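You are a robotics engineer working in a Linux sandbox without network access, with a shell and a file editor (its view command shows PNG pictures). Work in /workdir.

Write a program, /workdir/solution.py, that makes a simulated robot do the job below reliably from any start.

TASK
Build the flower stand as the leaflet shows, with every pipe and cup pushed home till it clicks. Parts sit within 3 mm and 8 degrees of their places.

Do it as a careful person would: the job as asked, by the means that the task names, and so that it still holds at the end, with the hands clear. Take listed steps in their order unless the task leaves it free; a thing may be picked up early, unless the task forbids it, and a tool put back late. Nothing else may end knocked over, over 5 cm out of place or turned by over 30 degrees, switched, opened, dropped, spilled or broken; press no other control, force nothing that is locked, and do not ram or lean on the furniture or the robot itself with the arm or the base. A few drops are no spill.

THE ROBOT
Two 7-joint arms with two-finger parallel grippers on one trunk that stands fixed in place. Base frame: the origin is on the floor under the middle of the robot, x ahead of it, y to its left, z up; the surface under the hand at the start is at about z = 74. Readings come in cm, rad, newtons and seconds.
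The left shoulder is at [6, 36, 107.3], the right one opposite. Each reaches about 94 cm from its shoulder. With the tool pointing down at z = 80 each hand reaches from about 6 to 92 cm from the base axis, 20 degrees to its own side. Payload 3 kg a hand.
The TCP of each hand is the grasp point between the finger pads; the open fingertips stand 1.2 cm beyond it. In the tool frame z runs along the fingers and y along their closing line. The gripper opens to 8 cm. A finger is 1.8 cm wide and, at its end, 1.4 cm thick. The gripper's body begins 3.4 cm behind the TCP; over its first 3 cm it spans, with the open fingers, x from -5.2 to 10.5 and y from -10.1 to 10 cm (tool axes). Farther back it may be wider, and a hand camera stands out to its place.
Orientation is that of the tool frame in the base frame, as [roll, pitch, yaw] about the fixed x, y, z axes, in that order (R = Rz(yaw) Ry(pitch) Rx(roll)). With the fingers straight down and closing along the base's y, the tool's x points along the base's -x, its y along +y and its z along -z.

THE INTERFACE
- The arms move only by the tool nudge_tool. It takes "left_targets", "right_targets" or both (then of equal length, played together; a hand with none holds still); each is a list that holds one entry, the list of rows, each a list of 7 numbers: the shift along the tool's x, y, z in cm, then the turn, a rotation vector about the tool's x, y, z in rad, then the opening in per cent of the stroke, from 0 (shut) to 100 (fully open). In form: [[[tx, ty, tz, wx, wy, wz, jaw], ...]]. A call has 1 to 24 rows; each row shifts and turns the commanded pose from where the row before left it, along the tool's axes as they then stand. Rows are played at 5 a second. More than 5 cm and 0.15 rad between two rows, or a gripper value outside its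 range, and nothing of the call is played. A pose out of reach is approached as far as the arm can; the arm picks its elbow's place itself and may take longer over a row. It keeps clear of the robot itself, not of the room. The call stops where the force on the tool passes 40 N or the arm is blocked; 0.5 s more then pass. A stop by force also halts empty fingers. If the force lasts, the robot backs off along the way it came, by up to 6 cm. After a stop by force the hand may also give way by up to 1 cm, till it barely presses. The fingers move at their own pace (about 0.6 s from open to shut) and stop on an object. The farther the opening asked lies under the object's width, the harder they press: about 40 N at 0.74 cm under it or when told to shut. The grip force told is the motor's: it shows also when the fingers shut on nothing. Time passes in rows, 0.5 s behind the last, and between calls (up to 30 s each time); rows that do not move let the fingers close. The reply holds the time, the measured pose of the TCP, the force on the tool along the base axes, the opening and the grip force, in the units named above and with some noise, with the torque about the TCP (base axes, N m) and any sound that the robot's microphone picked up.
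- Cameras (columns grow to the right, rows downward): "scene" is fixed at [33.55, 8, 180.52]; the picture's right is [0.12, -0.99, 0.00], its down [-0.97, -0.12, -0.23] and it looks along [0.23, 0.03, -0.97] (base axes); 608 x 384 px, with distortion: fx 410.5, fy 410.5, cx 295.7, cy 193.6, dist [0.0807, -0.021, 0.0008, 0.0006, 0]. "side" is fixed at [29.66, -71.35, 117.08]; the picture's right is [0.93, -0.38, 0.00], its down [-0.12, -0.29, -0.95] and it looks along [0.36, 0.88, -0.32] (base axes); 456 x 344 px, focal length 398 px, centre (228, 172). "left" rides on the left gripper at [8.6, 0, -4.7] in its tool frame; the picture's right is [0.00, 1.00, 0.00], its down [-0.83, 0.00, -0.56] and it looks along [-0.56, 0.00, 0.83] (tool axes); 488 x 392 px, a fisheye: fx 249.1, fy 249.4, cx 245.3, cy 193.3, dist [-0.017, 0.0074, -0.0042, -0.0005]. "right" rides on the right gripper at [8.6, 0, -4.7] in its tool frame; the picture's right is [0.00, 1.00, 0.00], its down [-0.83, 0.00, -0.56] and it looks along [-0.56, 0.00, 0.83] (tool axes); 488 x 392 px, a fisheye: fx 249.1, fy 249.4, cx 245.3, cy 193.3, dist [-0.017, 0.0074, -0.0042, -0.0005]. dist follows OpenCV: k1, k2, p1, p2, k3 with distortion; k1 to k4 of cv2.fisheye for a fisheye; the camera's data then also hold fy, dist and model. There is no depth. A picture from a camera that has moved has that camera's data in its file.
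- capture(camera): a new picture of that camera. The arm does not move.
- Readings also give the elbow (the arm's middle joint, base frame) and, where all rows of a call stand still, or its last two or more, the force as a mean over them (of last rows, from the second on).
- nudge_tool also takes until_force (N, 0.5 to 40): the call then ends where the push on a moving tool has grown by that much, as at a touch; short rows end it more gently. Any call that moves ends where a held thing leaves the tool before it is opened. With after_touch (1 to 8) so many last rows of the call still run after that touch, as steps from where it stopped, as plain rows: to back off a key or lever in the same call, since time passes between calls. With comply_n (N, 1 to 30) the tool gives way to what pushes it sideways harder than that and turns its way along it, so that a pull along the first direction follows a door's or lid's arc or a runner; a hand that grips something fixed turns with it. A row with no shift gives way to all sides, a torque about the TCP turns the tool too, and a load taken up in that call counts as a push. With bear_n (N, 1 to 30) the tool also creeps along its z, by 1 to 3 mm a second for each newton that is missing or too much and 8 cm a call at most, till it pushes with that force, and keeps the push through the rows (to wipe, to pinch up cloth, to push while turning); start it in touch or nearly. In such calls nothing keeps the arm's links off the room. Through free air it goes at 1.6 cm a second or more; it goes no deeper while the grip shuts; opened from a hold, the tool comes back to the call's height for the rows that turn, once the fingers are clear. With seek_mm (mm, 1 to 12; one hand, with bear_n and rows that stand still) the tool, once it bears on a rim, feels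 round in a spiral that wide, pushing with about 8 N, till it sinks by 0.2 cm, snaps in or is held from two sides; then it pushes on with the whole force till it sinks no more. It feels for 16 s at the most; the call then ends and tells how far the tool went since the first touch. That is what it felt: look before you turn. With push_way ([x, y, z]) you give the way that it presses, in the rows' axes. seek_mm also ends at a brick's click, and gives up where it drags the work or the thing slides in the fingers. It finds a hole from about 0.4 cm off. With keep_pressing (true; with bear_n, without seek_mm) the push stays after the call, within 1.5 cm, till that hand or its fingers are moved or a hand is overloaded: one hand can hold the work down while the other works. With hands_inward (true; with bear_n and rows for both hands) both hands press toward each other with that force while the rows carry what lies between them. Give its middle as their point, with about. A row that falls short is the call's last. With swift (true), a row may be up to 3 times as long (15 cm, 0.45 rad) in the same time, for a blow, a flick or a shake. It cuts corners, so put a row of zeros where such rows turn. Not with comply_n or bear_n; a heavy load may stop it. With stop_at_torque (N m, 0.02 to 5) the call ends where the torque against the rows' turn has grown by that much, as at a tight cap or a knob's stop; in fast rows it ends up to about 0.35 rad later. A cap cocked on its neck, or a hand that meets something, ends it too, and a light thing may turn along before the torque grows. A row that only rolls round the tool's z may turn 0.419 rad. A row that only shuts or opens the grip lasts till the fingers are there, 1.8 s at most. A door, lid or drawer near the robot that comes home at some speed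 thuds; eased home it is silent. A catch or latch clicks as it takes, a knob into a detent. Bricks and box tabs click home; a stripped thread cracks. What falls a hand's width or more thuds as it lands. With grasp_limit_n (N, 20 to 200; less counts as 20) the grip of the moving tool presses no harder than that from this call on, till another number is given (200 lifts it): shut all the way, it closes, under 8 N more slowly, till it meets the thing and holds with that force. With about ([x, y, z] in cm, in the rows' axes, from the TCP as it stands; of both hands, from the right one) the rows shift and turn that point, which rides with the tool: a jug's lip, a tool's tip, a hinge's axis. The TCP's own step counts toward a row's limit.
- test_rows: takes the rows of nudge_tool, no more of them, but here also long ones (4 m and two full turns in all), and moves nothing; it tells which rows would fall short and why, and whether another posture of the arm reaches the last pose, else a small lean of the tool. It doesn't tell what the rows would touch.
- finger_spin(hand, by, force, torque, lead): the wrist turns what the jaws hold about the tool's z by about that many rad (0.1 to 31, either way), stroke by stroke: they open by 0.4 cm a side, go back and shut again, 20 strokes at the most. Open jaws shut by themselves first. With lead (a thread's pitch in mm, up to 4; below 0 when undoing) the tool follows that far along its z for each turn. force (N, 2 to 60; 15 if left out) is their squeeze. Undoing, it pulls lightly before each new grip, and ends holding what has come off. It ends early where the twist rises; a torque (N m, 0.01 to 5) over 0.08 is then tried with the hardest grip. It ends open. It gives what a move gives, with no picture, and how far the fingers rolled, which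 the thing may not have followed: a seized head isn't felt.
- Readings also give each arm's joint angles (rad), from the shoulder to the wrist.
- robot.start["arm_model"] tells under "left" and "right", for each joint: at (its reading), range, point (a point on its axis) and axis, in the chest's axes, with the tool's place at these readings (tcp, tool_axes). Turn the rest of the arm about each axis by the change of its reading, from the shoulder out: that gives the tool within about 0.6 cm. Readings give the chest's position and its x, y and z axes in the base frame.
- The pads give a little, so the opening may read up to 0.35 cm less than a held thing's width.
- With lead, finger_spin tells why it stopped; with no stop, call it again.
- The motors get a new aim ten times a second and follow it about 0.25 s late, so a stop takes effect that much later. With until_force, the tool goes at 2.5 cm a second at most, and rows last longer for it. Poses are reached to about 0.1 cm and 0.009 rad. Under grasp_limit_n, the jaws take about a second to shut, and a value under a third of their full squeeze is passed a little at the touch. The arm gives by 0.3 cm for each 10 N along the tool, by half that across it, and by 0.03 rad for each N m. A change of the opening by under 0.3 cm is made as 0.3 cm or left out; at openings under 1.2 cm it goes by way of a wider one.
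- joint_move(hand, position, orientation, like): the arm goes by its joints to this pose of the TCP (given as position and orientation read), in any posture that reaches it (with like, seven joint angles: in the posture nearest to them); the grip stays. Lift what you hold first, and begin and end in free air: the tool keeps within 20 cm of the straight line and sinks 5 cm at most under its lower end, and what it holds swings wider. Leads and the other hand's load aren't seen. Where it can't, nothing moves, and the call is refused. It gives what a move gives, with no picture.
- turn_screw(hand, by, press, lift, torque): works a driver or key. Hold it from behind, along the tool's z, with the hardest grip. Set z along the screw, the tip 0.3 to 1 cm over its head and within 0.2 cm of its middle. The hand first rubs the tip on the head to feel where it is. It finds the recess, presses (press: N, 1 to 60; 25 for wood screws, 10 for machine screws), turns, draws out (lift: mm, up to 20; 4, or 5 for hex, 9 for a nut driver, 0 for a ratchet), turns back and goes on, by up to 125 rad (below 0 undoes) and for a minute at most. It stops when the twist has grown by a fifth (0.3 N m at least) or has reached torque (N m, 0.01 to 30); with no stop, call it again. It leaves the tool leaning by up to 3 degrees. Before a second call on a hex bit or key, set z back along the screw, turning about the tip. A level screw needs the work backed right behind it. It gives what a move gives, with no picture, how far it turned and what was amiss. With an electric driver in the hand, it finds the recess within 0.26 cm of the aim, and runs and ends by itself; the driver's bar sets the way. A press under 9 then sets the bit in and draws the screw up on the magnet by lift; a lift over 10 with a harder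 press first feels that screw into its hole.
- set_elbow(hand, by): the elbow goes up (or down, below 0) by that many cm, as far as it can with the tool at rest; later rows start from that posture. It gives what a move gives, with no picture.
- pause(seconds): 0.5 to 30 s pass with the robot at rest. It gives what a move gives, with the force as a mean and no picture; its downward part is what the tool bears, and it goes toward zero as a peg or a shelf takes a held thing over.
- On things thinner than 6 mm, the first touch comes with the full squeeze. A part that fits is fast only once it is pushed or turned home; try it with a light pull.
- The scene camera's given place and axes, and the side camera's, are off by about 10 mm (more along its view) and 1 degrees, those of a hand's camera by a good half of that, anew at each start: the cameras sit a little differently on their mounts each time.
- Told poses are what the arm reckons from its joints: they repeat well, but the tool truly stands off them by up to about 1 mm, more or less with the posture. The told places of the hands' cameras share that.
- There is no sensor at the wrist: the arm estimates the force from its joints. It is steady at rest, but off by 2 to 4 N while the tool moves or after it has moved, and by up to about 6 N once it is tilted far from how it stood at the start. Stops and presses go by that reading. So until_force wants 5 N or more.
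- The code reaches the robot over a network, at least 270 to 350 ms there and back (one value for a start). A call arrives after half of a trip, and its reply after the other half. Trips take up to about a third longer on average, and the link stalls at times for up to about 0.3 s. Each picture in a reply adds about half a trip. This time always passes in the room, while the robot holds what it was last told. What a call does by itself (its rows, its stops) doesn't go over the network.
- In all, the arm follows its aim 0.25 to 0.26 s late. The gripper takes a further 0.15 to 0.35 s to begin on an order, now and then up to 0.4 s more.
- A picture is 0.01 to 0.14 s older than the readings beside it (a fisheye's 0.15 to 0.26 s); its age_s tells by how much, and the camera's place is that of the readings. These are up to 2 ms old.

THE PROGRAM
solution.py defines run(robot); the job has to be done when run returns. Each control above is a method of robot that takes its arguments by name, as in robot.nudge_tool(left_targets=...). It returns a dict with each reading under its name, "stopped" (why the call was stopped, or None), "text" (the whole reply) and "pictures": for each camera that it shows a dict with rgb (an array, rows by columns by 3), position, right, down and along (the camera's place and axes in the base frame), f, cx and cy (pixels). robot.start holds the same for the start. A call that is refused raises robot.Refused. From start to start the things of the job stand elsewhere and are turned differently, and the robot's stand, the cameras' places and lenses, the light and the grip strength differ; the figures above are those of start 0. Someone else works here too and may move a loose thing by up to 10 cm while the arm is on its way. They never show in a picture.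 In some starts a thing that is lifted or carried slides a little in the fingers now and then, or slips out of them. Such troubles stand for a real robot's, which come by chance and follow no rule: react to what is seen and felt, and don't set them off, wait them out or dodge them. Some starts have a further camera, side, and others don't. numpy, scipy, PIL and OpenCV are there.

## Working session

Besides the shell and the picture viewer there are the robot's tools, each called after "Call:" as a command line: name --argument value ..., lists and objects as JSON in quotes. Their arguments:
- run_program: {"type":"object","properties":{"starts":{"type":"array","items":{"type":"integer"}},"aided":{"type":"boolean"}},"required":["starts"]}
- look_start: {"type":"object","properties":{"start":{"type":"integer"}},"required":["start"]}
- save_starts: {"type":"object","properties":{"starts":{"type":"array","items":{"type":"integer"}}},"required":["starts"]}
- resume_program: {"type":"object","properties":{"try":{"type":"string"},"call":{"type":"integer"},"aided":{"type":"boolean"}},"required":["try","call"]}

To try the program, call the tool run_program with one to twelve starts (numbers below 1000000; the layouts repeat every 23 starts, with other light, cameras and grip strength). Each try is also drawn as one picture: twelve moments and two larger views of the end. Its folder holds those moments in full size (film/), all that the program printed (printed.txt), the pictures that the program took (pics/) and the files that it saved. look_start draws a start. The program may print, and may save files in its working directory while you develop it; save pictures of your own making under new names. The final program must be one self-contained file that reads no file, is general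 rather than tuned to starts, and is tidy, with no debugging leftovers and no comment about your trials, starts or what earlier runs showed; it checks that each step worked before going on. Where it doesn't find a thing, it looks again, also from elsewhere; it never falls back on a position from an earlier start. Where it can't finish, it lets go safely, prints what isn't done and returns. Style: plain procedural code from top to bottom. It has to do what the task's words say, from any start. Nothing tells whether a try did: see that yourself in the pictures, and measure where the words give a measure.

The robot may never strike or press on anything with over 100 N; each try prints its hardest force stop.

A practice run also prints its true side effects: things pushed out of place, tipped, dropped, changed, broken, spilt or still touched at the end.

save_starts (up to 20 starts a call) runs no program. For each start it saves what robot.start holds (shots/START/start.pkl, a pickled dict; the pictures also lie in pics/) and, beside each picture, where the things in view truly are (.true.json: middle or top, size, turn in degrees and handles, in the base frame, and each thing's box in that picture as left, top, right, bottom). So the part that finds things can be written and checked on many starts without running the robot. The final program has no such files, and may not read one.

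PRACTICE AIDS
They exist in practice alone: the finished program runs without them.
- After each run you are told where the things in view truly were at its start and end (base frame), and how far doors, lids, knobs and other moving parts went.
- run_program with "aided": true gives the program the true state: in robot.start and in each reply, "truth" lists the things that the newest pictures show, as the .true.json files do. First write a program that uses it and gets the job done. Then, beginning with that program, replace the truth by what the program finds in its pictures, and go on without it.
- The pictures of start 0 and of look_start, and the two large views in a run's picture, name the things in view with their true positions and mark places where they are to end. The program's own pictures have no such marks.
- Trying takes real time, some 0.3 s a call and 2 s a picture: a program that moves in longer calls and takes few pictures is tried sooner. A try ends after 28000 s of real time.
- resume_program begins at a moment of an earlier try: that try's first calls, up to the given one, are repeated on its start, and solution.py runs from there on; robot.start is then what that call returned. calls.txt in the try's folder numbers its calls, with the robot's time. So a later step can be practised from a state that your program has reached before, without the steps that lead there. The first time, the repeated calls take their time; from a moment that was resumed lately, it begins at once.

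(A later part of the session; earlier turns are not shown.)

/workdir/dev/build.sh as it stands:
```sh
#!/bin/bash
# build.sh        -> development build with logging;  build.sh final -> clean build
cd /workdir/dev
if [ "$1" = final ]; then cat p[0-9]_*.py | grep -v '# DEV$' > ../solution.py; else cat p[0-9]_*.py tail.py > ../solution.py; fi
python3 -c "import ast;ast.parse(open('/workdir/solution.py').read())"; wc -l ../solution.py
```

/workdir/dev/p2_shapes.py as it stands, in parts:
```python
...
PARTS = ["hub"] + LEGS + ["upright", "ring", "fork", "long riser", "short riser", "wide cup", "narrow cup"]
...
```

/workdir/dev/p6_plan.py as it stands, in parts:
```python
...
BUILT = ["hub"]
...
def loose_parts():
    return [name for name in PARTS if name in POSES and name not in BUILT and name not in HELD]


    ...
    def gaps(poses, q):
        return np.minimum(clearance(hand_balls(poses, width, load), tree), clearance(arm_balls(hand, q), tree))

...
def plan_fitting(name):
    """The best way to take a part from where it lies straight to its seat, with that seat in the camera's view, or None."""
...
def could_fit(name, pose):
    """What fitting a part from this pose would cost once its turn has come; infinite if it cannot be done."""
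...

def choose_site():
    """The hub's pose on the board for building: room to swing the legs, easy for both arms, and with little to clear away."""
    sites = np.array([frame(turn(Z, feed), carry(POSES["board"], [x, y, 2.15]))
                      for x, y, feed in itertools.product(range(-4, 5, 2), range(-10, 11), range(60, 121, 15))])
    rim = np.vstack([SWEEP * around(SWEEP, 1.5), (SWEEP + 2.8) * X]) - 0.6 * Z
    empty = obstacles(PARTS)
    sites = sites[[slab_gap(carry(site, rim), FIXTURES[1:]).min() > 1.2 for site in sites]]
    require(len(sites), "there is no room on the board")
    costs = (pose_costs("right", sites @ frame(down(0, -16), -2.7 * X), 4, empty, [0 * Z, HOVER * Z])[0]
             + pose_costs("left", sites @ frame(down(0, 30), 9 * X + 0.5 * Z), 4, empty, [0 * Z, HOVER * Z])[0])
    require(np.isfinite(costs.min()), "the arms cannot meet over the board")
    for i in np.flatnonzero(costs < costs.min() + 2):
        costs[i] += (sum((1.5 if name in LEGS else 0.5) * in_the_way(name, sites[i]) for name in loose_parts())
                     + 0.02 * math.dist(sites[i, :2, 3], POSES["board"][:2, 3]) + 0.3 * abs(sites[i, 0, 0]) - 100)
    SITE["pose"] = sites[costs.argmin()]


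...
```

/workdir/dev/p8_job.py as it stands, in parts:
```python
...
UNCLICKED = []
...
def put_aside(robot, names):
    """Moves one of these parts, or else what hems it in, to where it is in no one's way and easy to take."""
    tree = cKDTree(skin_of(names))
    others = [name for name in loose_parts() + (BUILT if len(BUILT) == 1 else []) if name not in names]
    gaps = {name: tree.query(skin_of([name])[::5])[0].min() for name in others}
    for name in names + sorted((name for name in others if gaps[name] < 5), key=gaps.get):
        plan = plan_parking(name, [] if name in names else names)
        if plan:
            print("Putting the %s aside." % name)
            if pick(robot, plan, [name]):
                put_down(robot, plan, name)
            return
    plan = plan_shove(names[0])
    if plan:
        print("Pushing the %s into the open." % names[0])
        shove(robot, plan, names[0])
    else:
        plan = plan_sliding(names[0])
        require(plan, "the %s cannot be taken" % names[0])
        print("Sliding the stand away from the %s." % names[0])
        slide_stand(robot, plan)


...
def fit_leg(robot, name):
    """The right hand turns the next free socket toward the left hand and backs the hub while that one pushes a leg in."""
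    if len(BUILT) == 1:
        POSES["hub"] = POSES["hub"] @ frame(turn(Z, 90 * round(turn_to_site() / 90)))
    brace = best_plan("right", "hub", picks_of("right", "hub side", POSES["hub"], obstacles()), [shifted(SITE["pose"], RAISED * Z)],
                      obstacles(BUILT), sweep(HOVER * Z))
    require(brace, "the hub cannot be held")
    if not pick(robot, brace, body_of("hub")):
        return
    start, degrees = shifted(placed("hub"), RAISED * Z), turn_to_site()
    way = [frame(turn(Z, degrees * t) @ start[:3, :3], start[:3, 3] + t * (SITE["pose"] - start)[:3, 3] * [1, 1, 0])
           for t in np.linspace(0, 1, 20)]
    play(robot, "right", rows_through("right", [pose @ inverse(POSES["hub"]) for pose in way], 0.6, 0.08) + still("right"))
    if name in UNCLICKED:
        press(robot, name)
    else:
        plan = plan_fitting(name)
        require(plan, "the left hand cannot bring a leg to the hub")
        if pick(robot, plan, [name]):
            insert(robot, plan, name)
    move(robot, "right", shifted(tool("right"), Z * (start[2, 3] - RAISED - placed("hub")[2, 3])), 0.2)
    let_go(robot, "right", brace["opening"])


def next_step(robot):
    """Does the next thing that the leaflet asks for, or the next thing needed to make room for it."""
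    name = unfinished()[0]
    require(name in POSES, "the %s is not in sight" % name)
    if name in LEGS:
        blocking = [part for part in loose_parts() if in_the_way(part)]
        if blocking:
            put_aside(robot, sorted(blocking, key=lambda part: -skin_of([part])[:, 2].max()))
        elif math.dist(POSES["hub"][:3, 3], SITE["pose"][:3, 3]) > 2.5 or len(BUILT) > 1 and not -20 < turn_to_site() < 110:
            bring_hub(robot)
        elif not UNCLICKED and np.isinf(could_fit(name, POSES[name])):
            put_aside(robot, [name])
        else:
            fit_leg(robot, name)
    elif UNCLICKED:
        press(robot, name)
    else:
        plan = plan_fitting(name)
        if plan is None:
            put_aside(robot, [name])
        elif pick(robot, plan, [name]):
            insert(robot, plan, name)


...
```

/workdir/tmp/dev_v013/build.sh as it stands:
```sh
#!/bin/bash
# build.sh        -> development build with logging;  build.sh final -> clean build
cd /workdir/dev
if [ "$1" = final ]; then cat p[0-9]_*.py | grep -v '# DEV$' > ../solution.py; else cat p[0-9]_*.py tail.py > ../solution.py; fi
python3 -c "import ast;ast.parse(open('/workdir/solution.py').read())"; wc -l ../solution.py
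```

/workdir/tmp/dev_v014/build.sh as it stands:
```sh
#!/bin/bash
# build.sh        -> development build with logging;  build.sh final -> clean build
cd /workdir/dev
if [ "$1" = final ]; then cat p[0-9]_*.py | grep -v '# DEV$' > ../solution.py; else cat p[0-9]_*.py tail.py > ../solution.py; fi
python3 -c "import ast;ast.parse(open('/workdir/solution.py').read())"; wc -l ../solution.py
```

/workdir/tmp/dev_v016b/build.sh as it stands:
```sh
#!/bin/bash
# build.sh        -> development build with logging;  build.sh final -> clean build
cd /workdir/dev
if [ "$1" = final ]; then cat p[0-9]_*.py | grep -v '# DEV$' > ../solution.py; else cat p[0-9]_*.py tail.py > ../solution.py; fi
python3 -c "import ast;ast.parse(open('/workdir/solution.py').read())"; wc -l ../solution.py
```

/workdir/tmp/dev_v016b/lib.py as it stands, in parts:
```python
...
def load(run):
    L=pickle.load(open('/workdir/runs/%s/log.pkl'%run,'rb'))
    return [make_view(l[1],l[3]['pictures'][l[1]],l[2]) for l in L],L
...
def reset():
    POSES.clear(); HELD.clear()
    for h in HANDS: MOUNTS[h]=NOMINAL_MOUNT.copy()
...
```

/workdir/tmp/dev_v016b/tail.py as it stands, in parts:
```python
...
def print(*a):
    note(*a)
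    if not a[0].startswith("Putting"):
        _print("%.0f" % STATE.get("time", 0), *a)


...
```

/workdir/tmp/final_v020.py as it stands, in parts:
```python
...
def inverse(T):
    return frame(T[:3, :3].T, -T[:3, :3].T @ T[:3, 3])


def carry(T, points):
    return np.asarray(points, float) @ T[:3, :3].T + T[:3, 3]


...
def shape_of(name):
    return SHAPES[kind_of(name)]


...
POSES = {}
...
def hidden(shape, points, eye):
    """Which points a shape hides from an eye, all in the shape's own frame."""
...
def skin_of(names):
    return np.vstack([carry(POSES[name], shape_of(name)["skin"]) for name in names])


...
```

View /workdir/tmp/a.png

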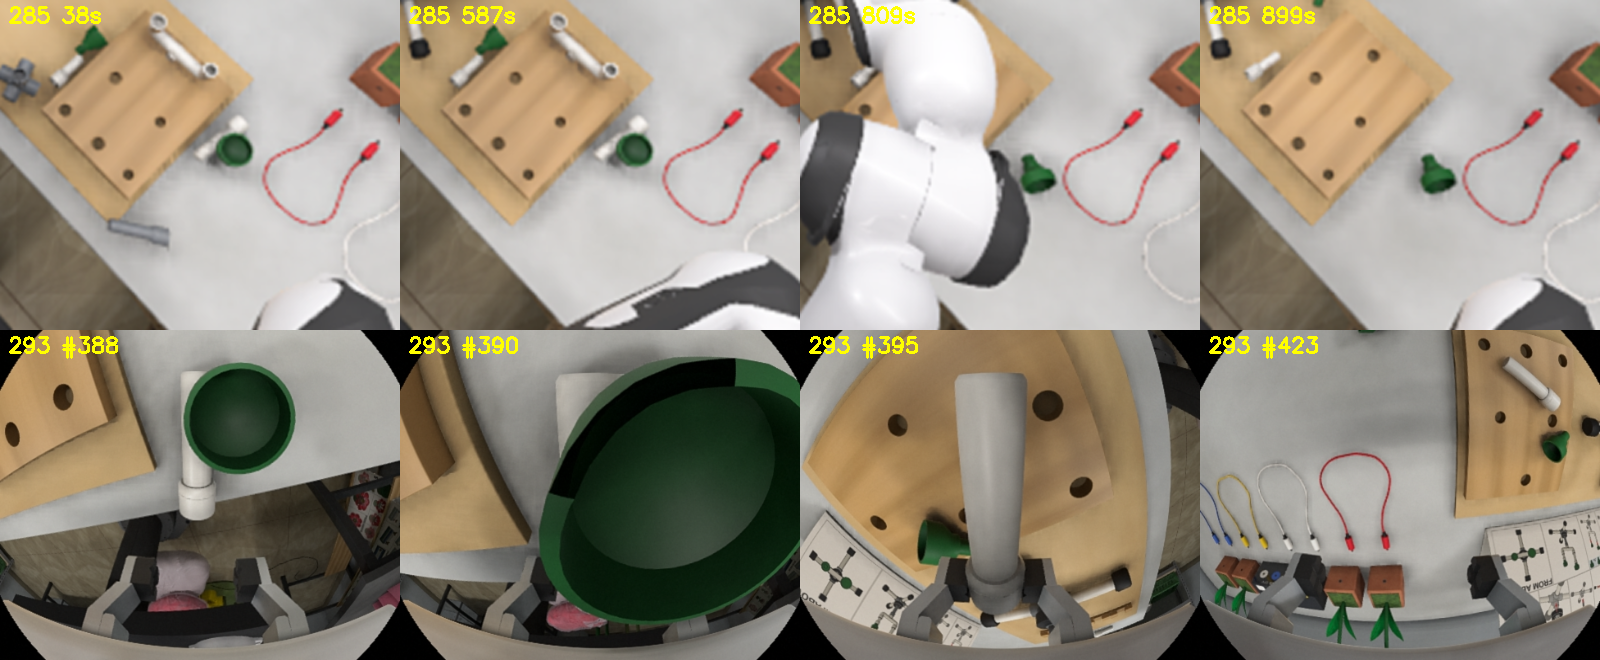

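```bash
cd /workdir; python3 - <<'E'
p='dev/p6_plan.py'
s=open(p).read()
old='''def choose_site():'''
new='''def lying_over(name):
    """The loose parts that overhang this one, so that lifting it would knock them."""
    skin = skin_of([name])
    backs = {part: inverse(POSES[part]) for part in loose_parts() if part != name}
    return [part for part, back in backs.items()
            if hidden(shape_of(part), carry(back, skin), carry(back, skin[0] + 1000 * Z)).sum() > 8]


def choose_site():'''
assert s.count(old)==1
open(p,'w').write(s.replace(old,new))
p='dev/p8_job.py'
s=open(p).read()
for old,new in [
('''    """Moves one of these parts, or else what hems it in, to where it is in no one's way and easy to take."""''',
 '''    """Moves what overhangs these parts, else one of them, else what hems them in, to where it is in no one's way and easy to take."""'''),
('''    for name in names + sorted((name for name in others if gaps[name] < 5), key=gaps.get):''',
 '''    over = [part for name in names for part in lying_over(name)]
    for name in dict.fromkeys(over + names + sorted((name for name in others if gaps[name] < 5), key=gaps.get)):'''),
('''        elif not UNCLICKED and np.isinf(could_fit(name, POSES[name])):''',
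 '''        elif not UNCLICKED and (lying_over(name) or np.isinf(could_fit(name, POSES[name]))):'''),
('''        plan = plan_fitting(name)
        if plan is None:
            put_aside(robot, [name])''',
 '''        plan = None if lying_over(name) else plan_fitting(name)
        if plan is None:
            put_aside(robot, [name])''')]:
    assert s.count(old)==1,old
    s=s.replace(old,new)
open(p,'w').write(s)
E
cat dev/mock.py; head -20 dev/lib.py
```

```text
# kinematic stand-in for the robot: checks plans and logic on the true layouts, without pictures
exec(open('/workdir/dev/lib.py').read())
cv2.setNumThreads(1)
MOST_SETBACKS=2
def note(*a): pass
class Mock:
    class Refused(Exception): pass
    def __init__(s,n):
        s.start=pickle.load(open('/workdir/shots/%d/start.pkl'%n,'rb')); read_arms(s.start); s.t=0; s.calls=0; s.edge={}; s.worst=9
        s.q={h:np.array(s.start[h+'_joint angles']) for h in HANDS}; s.T={h:tool_pose(s.start,h) for h in HANDS}; s.w={h:8. for h in HANDS}
    def reply(s,stopped=None,text=''):
        r=dict(stopped=stopped,text=text,time=s.t)
        for h in HANDS: r.update({h+'_position':s.T[h][:3,3].copy(),h+'_orientation':Rotation.from_matrix(s.T[h][:3,:3]).as_euler('xyz'),h+'_joint angles':s.q[h],h+'_gripper_width':s.w[h],h+'_ft_force':[0,0,0]})
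        return r
    def nudge_tool(s,until_force=None,**kw):
        (k,(rows,)),=kw.items(); h=k[:-8]; assert len(rows)<=24; s.calls+=1; s.t+=.85
        for r in rows:
            assert np.linalg.norm(r[:3])<=5 and np.linalg.norm(r[3:6])<=.15 and 0<=r[6]<=100,r
            s.t+=max(.2,np.linalg.norm(r[:3])/2.5 if until_force else 0)
            s.T[h]=s.T[h]@twist(np.array(r[:6])); q,ok=solve_joints(h,s.T[h][None],s.q[h]); s.q[h]=q[0]
            if load_of(h) and JAWS[h]==0: s.edge.setdefault((load_of(h)[0],len(SUM)),[]).append((carry(inverse(POSES['board']),carry(s.T[h]@POSES[load_of(h)[0]],middle_of(load_of(h)[0])))[0]+17.5,s.T[h][2,3]))
            if not ok[0]: print('   !! out of reach',h,s.T[h][:3,3],q[0])
            s.w[h]=r[6]*.08 if r[6]>0 else s.width[h]
            if (until_force==5 or until_force==6 and len(rows)==13) and np.linalg.norm(r[:3])>0: return s.reply('as was asked') 
            if until_force and until_force>15: return s.reply('as was asked','heard: snap')
        return s.reply()
    def test_rows(s,**kw):
        (k,(rows,)),=kw.items(); assert len(rows)<=24; s.t+=.35; return dict(text='ok')
def look(robot,hand): robot.t+=1; return None
def confirm(names,views): pass
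def check_hold(*a): pass
def support(*a): return 1,100
def sight_seat(*a): pass
_pick=pick
def pick(robot,plan,names):
    robot.width=dict(getattr(robot,'width',{}),**{plan['hand']:plan['width']-.12}); P=placed(names[0])@plan['grip']; G=plan['goal']@plan['grip']
    if VERB: print('  %3.0fs %-11s %s cost %.1f open %.1f  pick %s tilt %.0f  goal %s tilt %.0f'%(robot.t,names[0],plan['hand'][0],plan['cost'],plan['opening']-plan['width'],P[:3,3].round(0),angle(P[:3,2],-Z),G[:3,3].round(0),angle(G[:3,2],-Z)))
    SUM.append('%s%s%.1f'%(names[0][:2],'.' if plan['hand']=='left' else ':',plan['cost']) if names[0] not in LEGS[1:] and not (names[0]=='hub' and len(BUILT)>1) else ''); return _pick(robot,plan,names)
_put=put_down
def put_down(robot,plan,name): _put(robot,plan,name); POSES[name]=plan['goal']; SUM.append('>')
_shove=shove
def shove(robot,plan,name): robot.width=dict(getattr(robot,'width',{}),**{plan['hand']:0}); _shove(robot,plan,name); POSES[name]=shifted(POSES[name],plan['distance']*plan['way']); SUM.append('shove %s %.1f %.1f'%(plan['way'],plan['distance'],plan['cost']))
def survey(robot):
    if not SITE: choose_site(); SUM.append('site %s %.0f |'%((SITE['pose'][:2,3]-POSES['board'][:2,3]).round(0),angle(SITE['pose'][:3,0],X)))
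def prepare(n):
    reset(); views,L=load(RUNS[n]); P,M,C=pickle.load(open('/workdir/tmp/gt%d.pkl'%n,'rb')); POSES.update(P); MOUNTS.update(M); CASTS.update(C)
    if POSES['board'][0,0]<0: POSES['board']=POSES['board']@frame(turn(Z,180))
    for v in views: v['free']=free_range(v)
    find_leaflet(views); find_bare_table(views)
    for k in PARTS: POSES[k]=shifted(POSES[k],-Z*floor_gaps([k]).min())
    BUILT[1:]=[]; SITE.clear(); UNCLICKED.clear(); JAWS.update(left=8.,right=8.)
if __name__=='__main__':
  VERB='-v' in sys.argv
  for n in [int(a) for a in sys.argv[1:] if a.isdigit()]:
    prepare(n); SUM=[]; t0=time.time(); m=Mock(n); _print=print
    if not VERB: print=lambda *a: SUM.append('[%s]'%a[0]) if not a[0].startswith(('Putting','The fl')) else None
    run(m); print=_print
    SUM.append('\n     edge: '+'; '.join('%s from %.0f to %.0f least %.0f at6 %.0f top %.0f'%(k[0],e[0][0],e[-1][0],min(x for x,z in e),([x for x,z in e if z>e[0][1]+4]+[99])[0],max(z for x,z in e)) for k,e in m.edge.items() if min(x for x,z in e)<6))
    print(n,'cpu %.0f robot %.0f calls %d'%(time.time()-t0,m.t,m.calls),' '.join(x for x in SUM if x),flush=True)
def draw(fn,extra=()):
    im=np.full((560,900,3),255,np.uint8); c=POSES['board'][:3,3]
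    def px(P): return np.int32(np.stack([450-(P[:,1]-c[1])*6.5,300-(P[:,0]-c[0])*6.5],1))
    if BARE:
        g=np.argwhere(BARE['room']>2)*.5+BARE['low']
        for u in px(g): cv2.circle(im,tuple(u),2,(235,235,235),-1)
    for k in POSES:
        P=carry(placed(k),shape_of(k)['skin']); col=(0,120,200) if k in FIXTURES else (200,0,0) if k in BUILT else (0,0,0) if k not in HELD else (0,0,255)
        for u in px(P): cv2.circle(im,tuple(u),1,col,-1)
        if k not in BUILT and k not in LEGS: cv2.putText(im,k,tuple(px(P.mean(0)[None])[0]+[15,0]),0,.4,(0,120,0),1)
    cv2.imwrite(fn,im); return im
import sys,pickle,json,glob,time,traceback

for f in sorted(glob.glob('/workdir/dev/p[0-9]_*.py')): exec(compile(open(f).read(),f,'exec'))
np.set_printoptions(precision=2,suppress=True,linewidth=170)
def load(run):
    L=pickle.load(open('/workdir/runs/%s/log.pkl'%run,'rb'))
    return [make_view(l[1],l[3]['pictures'][l[1]],l[2]) for l in L],L
def virtual(view,target,up,size,px):
    c=camera_of(view)[:3,3]; a=unit(target-c); r=unit(np.cross(a,up)); d=np.cross(a,r)
    g=(np.arange(px)-(px-1)/2)*size/px
    im=sample(view['lens']['rgb'].astype(np.float32),project(view,target+g[None,:,None]*r+g[:,None,None]*d),cv2.INTER_CUBIC)
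    def to(Q):
        Q=np.asarray(Q)-c; Q=Q/(Q@a)[:,None]*np.linalg.norm(target-c)
        return np.stack([Q@r,Q@d],-1)*px/size+(px-1)/2
    return np.clip(im,0,255).astype(np.uint8),to
def tile(out,fn,cols):
    while len(out)%cols: out.append(out[0]*0)
    cv2.imwrite(fn,np.vstack([np.hstack(out[i:i+cols]) for i in range(0,len(out),cols)])[...,::-1])
def closeup(v,nm,size,px=400,gain=1.3):
    P,N=visible_edges(v,nm); T=pose_in(v,nm); c=carry(T,shape_of(nm)['creases'][:,:3]); P=carry(T,P)
```

```bash
cd /workdir; export OMP_NUM_THREADS=1; python3 - <<'E'
p='dev/p8_job.py'
s=open(p).read()
old='''"""Moves what overhangs these parts, else one of them, else what hems them in, to where it is in no one's way and easy to take."""'''
new='''"""Moves what overhangs these parts, else one of them, else what hems them in, out of the way to where it is easy to take."""'''
assert old in s
open(p,'w').write(s.replace(old,new))
E
cat > tmp/over.py <<'E'
src=open('/workdir/dev/mock.py').read().split("if __name__")[0]
exec(src)
for n in range(23):
    reset(); P,M,C=pickle.load(open('/workdir/tmp/gt%d.pkl'%n,'rb')); POSES.update(P); BUILT[1:]=[]
    t=time.time(); r={k:lying_over(k) for k in PARTS}; r={k:v for k,v in r.items() if v}
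    cnt={}
    for k in PARTS:
        sk=skin_of([k])
        for p in loose_parts():
            if p!=k:
                b=inverse(POSES[p]); c=hidden(shape_of(p),carry(b,sk),carry(b,sk[0]+1000*Z)).sum()
                if c: cnt[k+'<'+p]=int(c)
    if r or cnt: print(n,r,cnt,'%.2fs'%(time.time()-t))
E
python3 tmp/over.py
```

```text
9 {'long riser': ['wide cup']} {'long riser<wide cup': 54} 0.03s
17 {'long riser': ['wide cup']} {'long riser<wide cup': 65, 'wide cup<long riser': 3} 0.03s
18 {} {'upright<short riser': 5, 'short riser<upright': 7} 0.02s
```

```bash
cd /workdir; export OMP_NUM_THREADS=1; (timeout 550 python3 dev/mock.py -v 9 17 2>&1 | grep -v 'leg [1-4]\| hub ' | cut -c1-330) ; head -c 900 dev/mock2.py
```

```text
Putting the ring aside.
    0s ring        r cost 3.0 open 1.4  pick [60. 16. 77.] tilt 2  goal [68. -7. 77.] tilt 0
  294s upright     r cost 1.0 open 1.4  pick [ 43. -39.  76.] tilt 49  goal [55.  9. 87.] tilt 45
  337s ring        l cost 1.6 open 1.4  pick [68. -7. 77.] tilt 43  goal [55.  9. 80.] tilt 43
  388s fork        r cost 0.3 open 1.4  pick [ 66. -16.  82.] tilt 1  goal [49. 12. 93.] tilt 0
  425s fork        r cost 0.5 open 1.4  pick [54.  9. 90.] tilt 10  goal [54.  9. 90.] tilt 10
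Putting the wide cup aside.
  442s wide cup    r cost 2.8 open 1.4  pick [ 61. -38.  79.] tilt 10  goal [47. 32. 80.] tilt 15
  475s long riser  r cost 2.5 open 0.6  pick [ 65. -36.  76.] tilt 42  goal [ 50.  11. 101.] tilt 45
Putting the narrow cup aside.
  513s narrow cup  r cost 3.0 open 1.4  pick [ 59. -10.  78.] tilt 3  goal [70. -6. 78.] tilt 3
Pushing the short riser into the open.
  569s short riser l cost 1.6 open 1.4  pick [49. -9. 77.] tilt 40  goal [59.  7. 98.] tilt 45
  605s wide cup    r cost 0.4 open 1.4  pick [47. 32. 80.] tilt 15  goal [ 50.  12. 105.] tilt 15
  648s narrow cup  r cost 1.1 open 1.4  pick [70. -6. 77.] tilt 12  goal [ 59.   6. 102.] tilt 60
The flower stand is built.
9 cpu 51 robot 691 calls 233 site [-2.  4.] 60 | ri:3.0 > hu.0.3 > hu:0.9 le.1.6 up:1.0 ri.1.6 fo:0.3 fo:0.5 wi:2.8 > lo:2.5 na:3.0 > shove [-0.  1.  0.] 1.8 3.9 sh.1.6 wi:0.4 na:1.1 
Putting the narrow cup aside.
    0s narrow cup  r cost 1.7 open 1.4  pick [ 67. -11.  77.] tilt 26  goal [ 75. -23.  79.] tilt 27
Putting the short riser aside.
   29s short riser l cost 3.1 open 1.4  pick [57. -2. 77.] tilt 9  goal [67. 45. 76.] tilt 10
Putting the ring aside.
   63s ring        l cost 4.4 open 1.4  pick [83.  1. 77.] tilt 28  goal [77. 45. 76.] tilt 30
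  344s upright     r cost 1.4 open 1.4  pick [ 61. -13.  77.] tilt 42  goal [71.  0. 87.] tilt 45
  384s ring        l cost 1.6 open 1.4  pick [77. 44. 76.] tilt 43  goal [70.  1. 80.] tilt 43
Putting the fork aside.
  433s fork        r cost 6.7 open 1.4  pick [ 88. -18.  77.] tilt 27  goal [ 65. -63.  76.] tilt 29
  471s fork        r cost 3.3 open 1.4  pick [ 70. -54.  76.] tilt 31  goal [70.  6. 93.] tilt 60
  508s fork        r cost 0.5 open 1.4  pick [71.  1. 90.] tilt 10  goal [71.  1. 90.] tilt 10
Putting the wide cup aside.
  525s wide cup    r cost 1.3 open 1.4  pick [ 57. -44.  79.] tilt 2  goal [ 65. -21.  81.] tilt 0
  551s long riser  r cost 3.6 open 1.4  pick [ 54. -41.  76.] tilt 25  goal [71. -5. 98.] tilt 60
  585s short riser l cost 1.1 open 1.4  pick [67. 45. 76.] tilt 40  goal [71.  7. 98.] tilt 45
  624s wide cup    l cost 0.4 open 1.4  pick [ 65. -21.  81.] tilt 15  goal [ 71.  -4. 105.] tilt 15
  656s narrow cup  r cost 0.5 open 1.4  pick [ 75. -23.  79.] tilt 42  goal [ 71.   7. 102.] tilt 30
The flower stand is built.
17 cpu 45 robot 703 calls 237 site [-0.  1.] 90 | na:1.7 > sh.3.1 > ri.4.4 > hu.0.3 > hu:0.9 le.0.7 up:1.4 ri.1.6 fo:6.7 > fo:3.3 fo:0.5 wi:1.3 > lo:3.6 sh.1.1 wi.0.4 na:0.5 
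# planner test on layouts recombined from the known ones
src=open('/workdir/dev/mock.py').read(); exec(src.replace("if __name__=='__main__':","if False:"))
MOST_SETBACKS=4; MOST_STEPS=34
GT=[pickle.load(open('/workdir/tmp/gt%d.pkl'%n,'rb'))[0] for n in range(23)]
for P in GT:
    if P['board'][0,0]<0: P['board']=P['board']@frame(turn(Z,180))
LOOSE=[k for k in PARTS if k not in LEGS]
def reach(k,T): m=carry(T,middle_of(k)); return min(math.dist(m[:2],(6,36*s)) for s in (1,-1))
FAR={k:max(reach(k,P[k]) for P in GT) for k in LOOSE}
def mix(seed):
    r=np.random.default_rng(seed); n=int(r.integers(23)); prepare(n)
    for k in LOOSE: del POSES[k]
    for k in LOOSE:
        for _ in range(200):
            P=GT[r.integers(23)]; T=POSES['board']@inverse(P['board'])@P[k]
            m=carry(T,middle_of(k)); loc=carry(inverse(POSES['board']),m)
            if abs(loc[0])<11 and -11<loc[1]<12: 
```

```bash
cd /workdir; dev/build.sh final; python3 tmp/unused.py; cp solution.py tmp/final_v022.py; diff tmp/final_v020.py solution.py
```

```text
1970 ../solution.py
unused top ['run']
table_of UNDEFINED {'columns'}
turned_shape UNDEFINED {'pieces'}
corners UNDEFINED {'sections'}
lines 1971 >140 0 >120 92 max 135
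no docstring: []
1216a1217,1224
> def lying_over(name):
>     """The loose parts that overhang this one, so that lifting it would knock them."""
>     skin = skin_of([name])
>     backs = {part: inverse(POSES[part]) for part in loose_parts() if part != name}
>     return [part for part, back in backs.items()
>             if hidden(shape_of(part), carry(back, skin), carry(back, skin[0] + 1000 * Z)).sum() > 8]
> 
> 
1828c1836
<     """Moves one of these parts, or else what hems it in, to where it is in no one's way and easy to take."""
---
>     """Moves what overhangs these parts, else one of them, else what hems them in, out of the way to where it is easy to take."""
1832c1840,1841
<     for name in names + sorted((name for name in others if gaps[name] < 5), key=gaps.get):
---
>     over = [part for name in names for part in lying_over(name)]
>     for name in dict.fromkeys(over + names + sorted((name for name in others if gaps[name] < 5), key=gaps.get)):
1902c1911
<         elif not UNCLICKED and np.isinf(could_fit(name, POSES[name])):
---
>         elif not UNCLICKED and (lying_over(name) or np.isinf(could_fit(name, POSES[name]))):
1909c1918
<         plan = plan_fitting(name)
---
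>         plan = None if lying_over(name) else plan_fitting(name)
```

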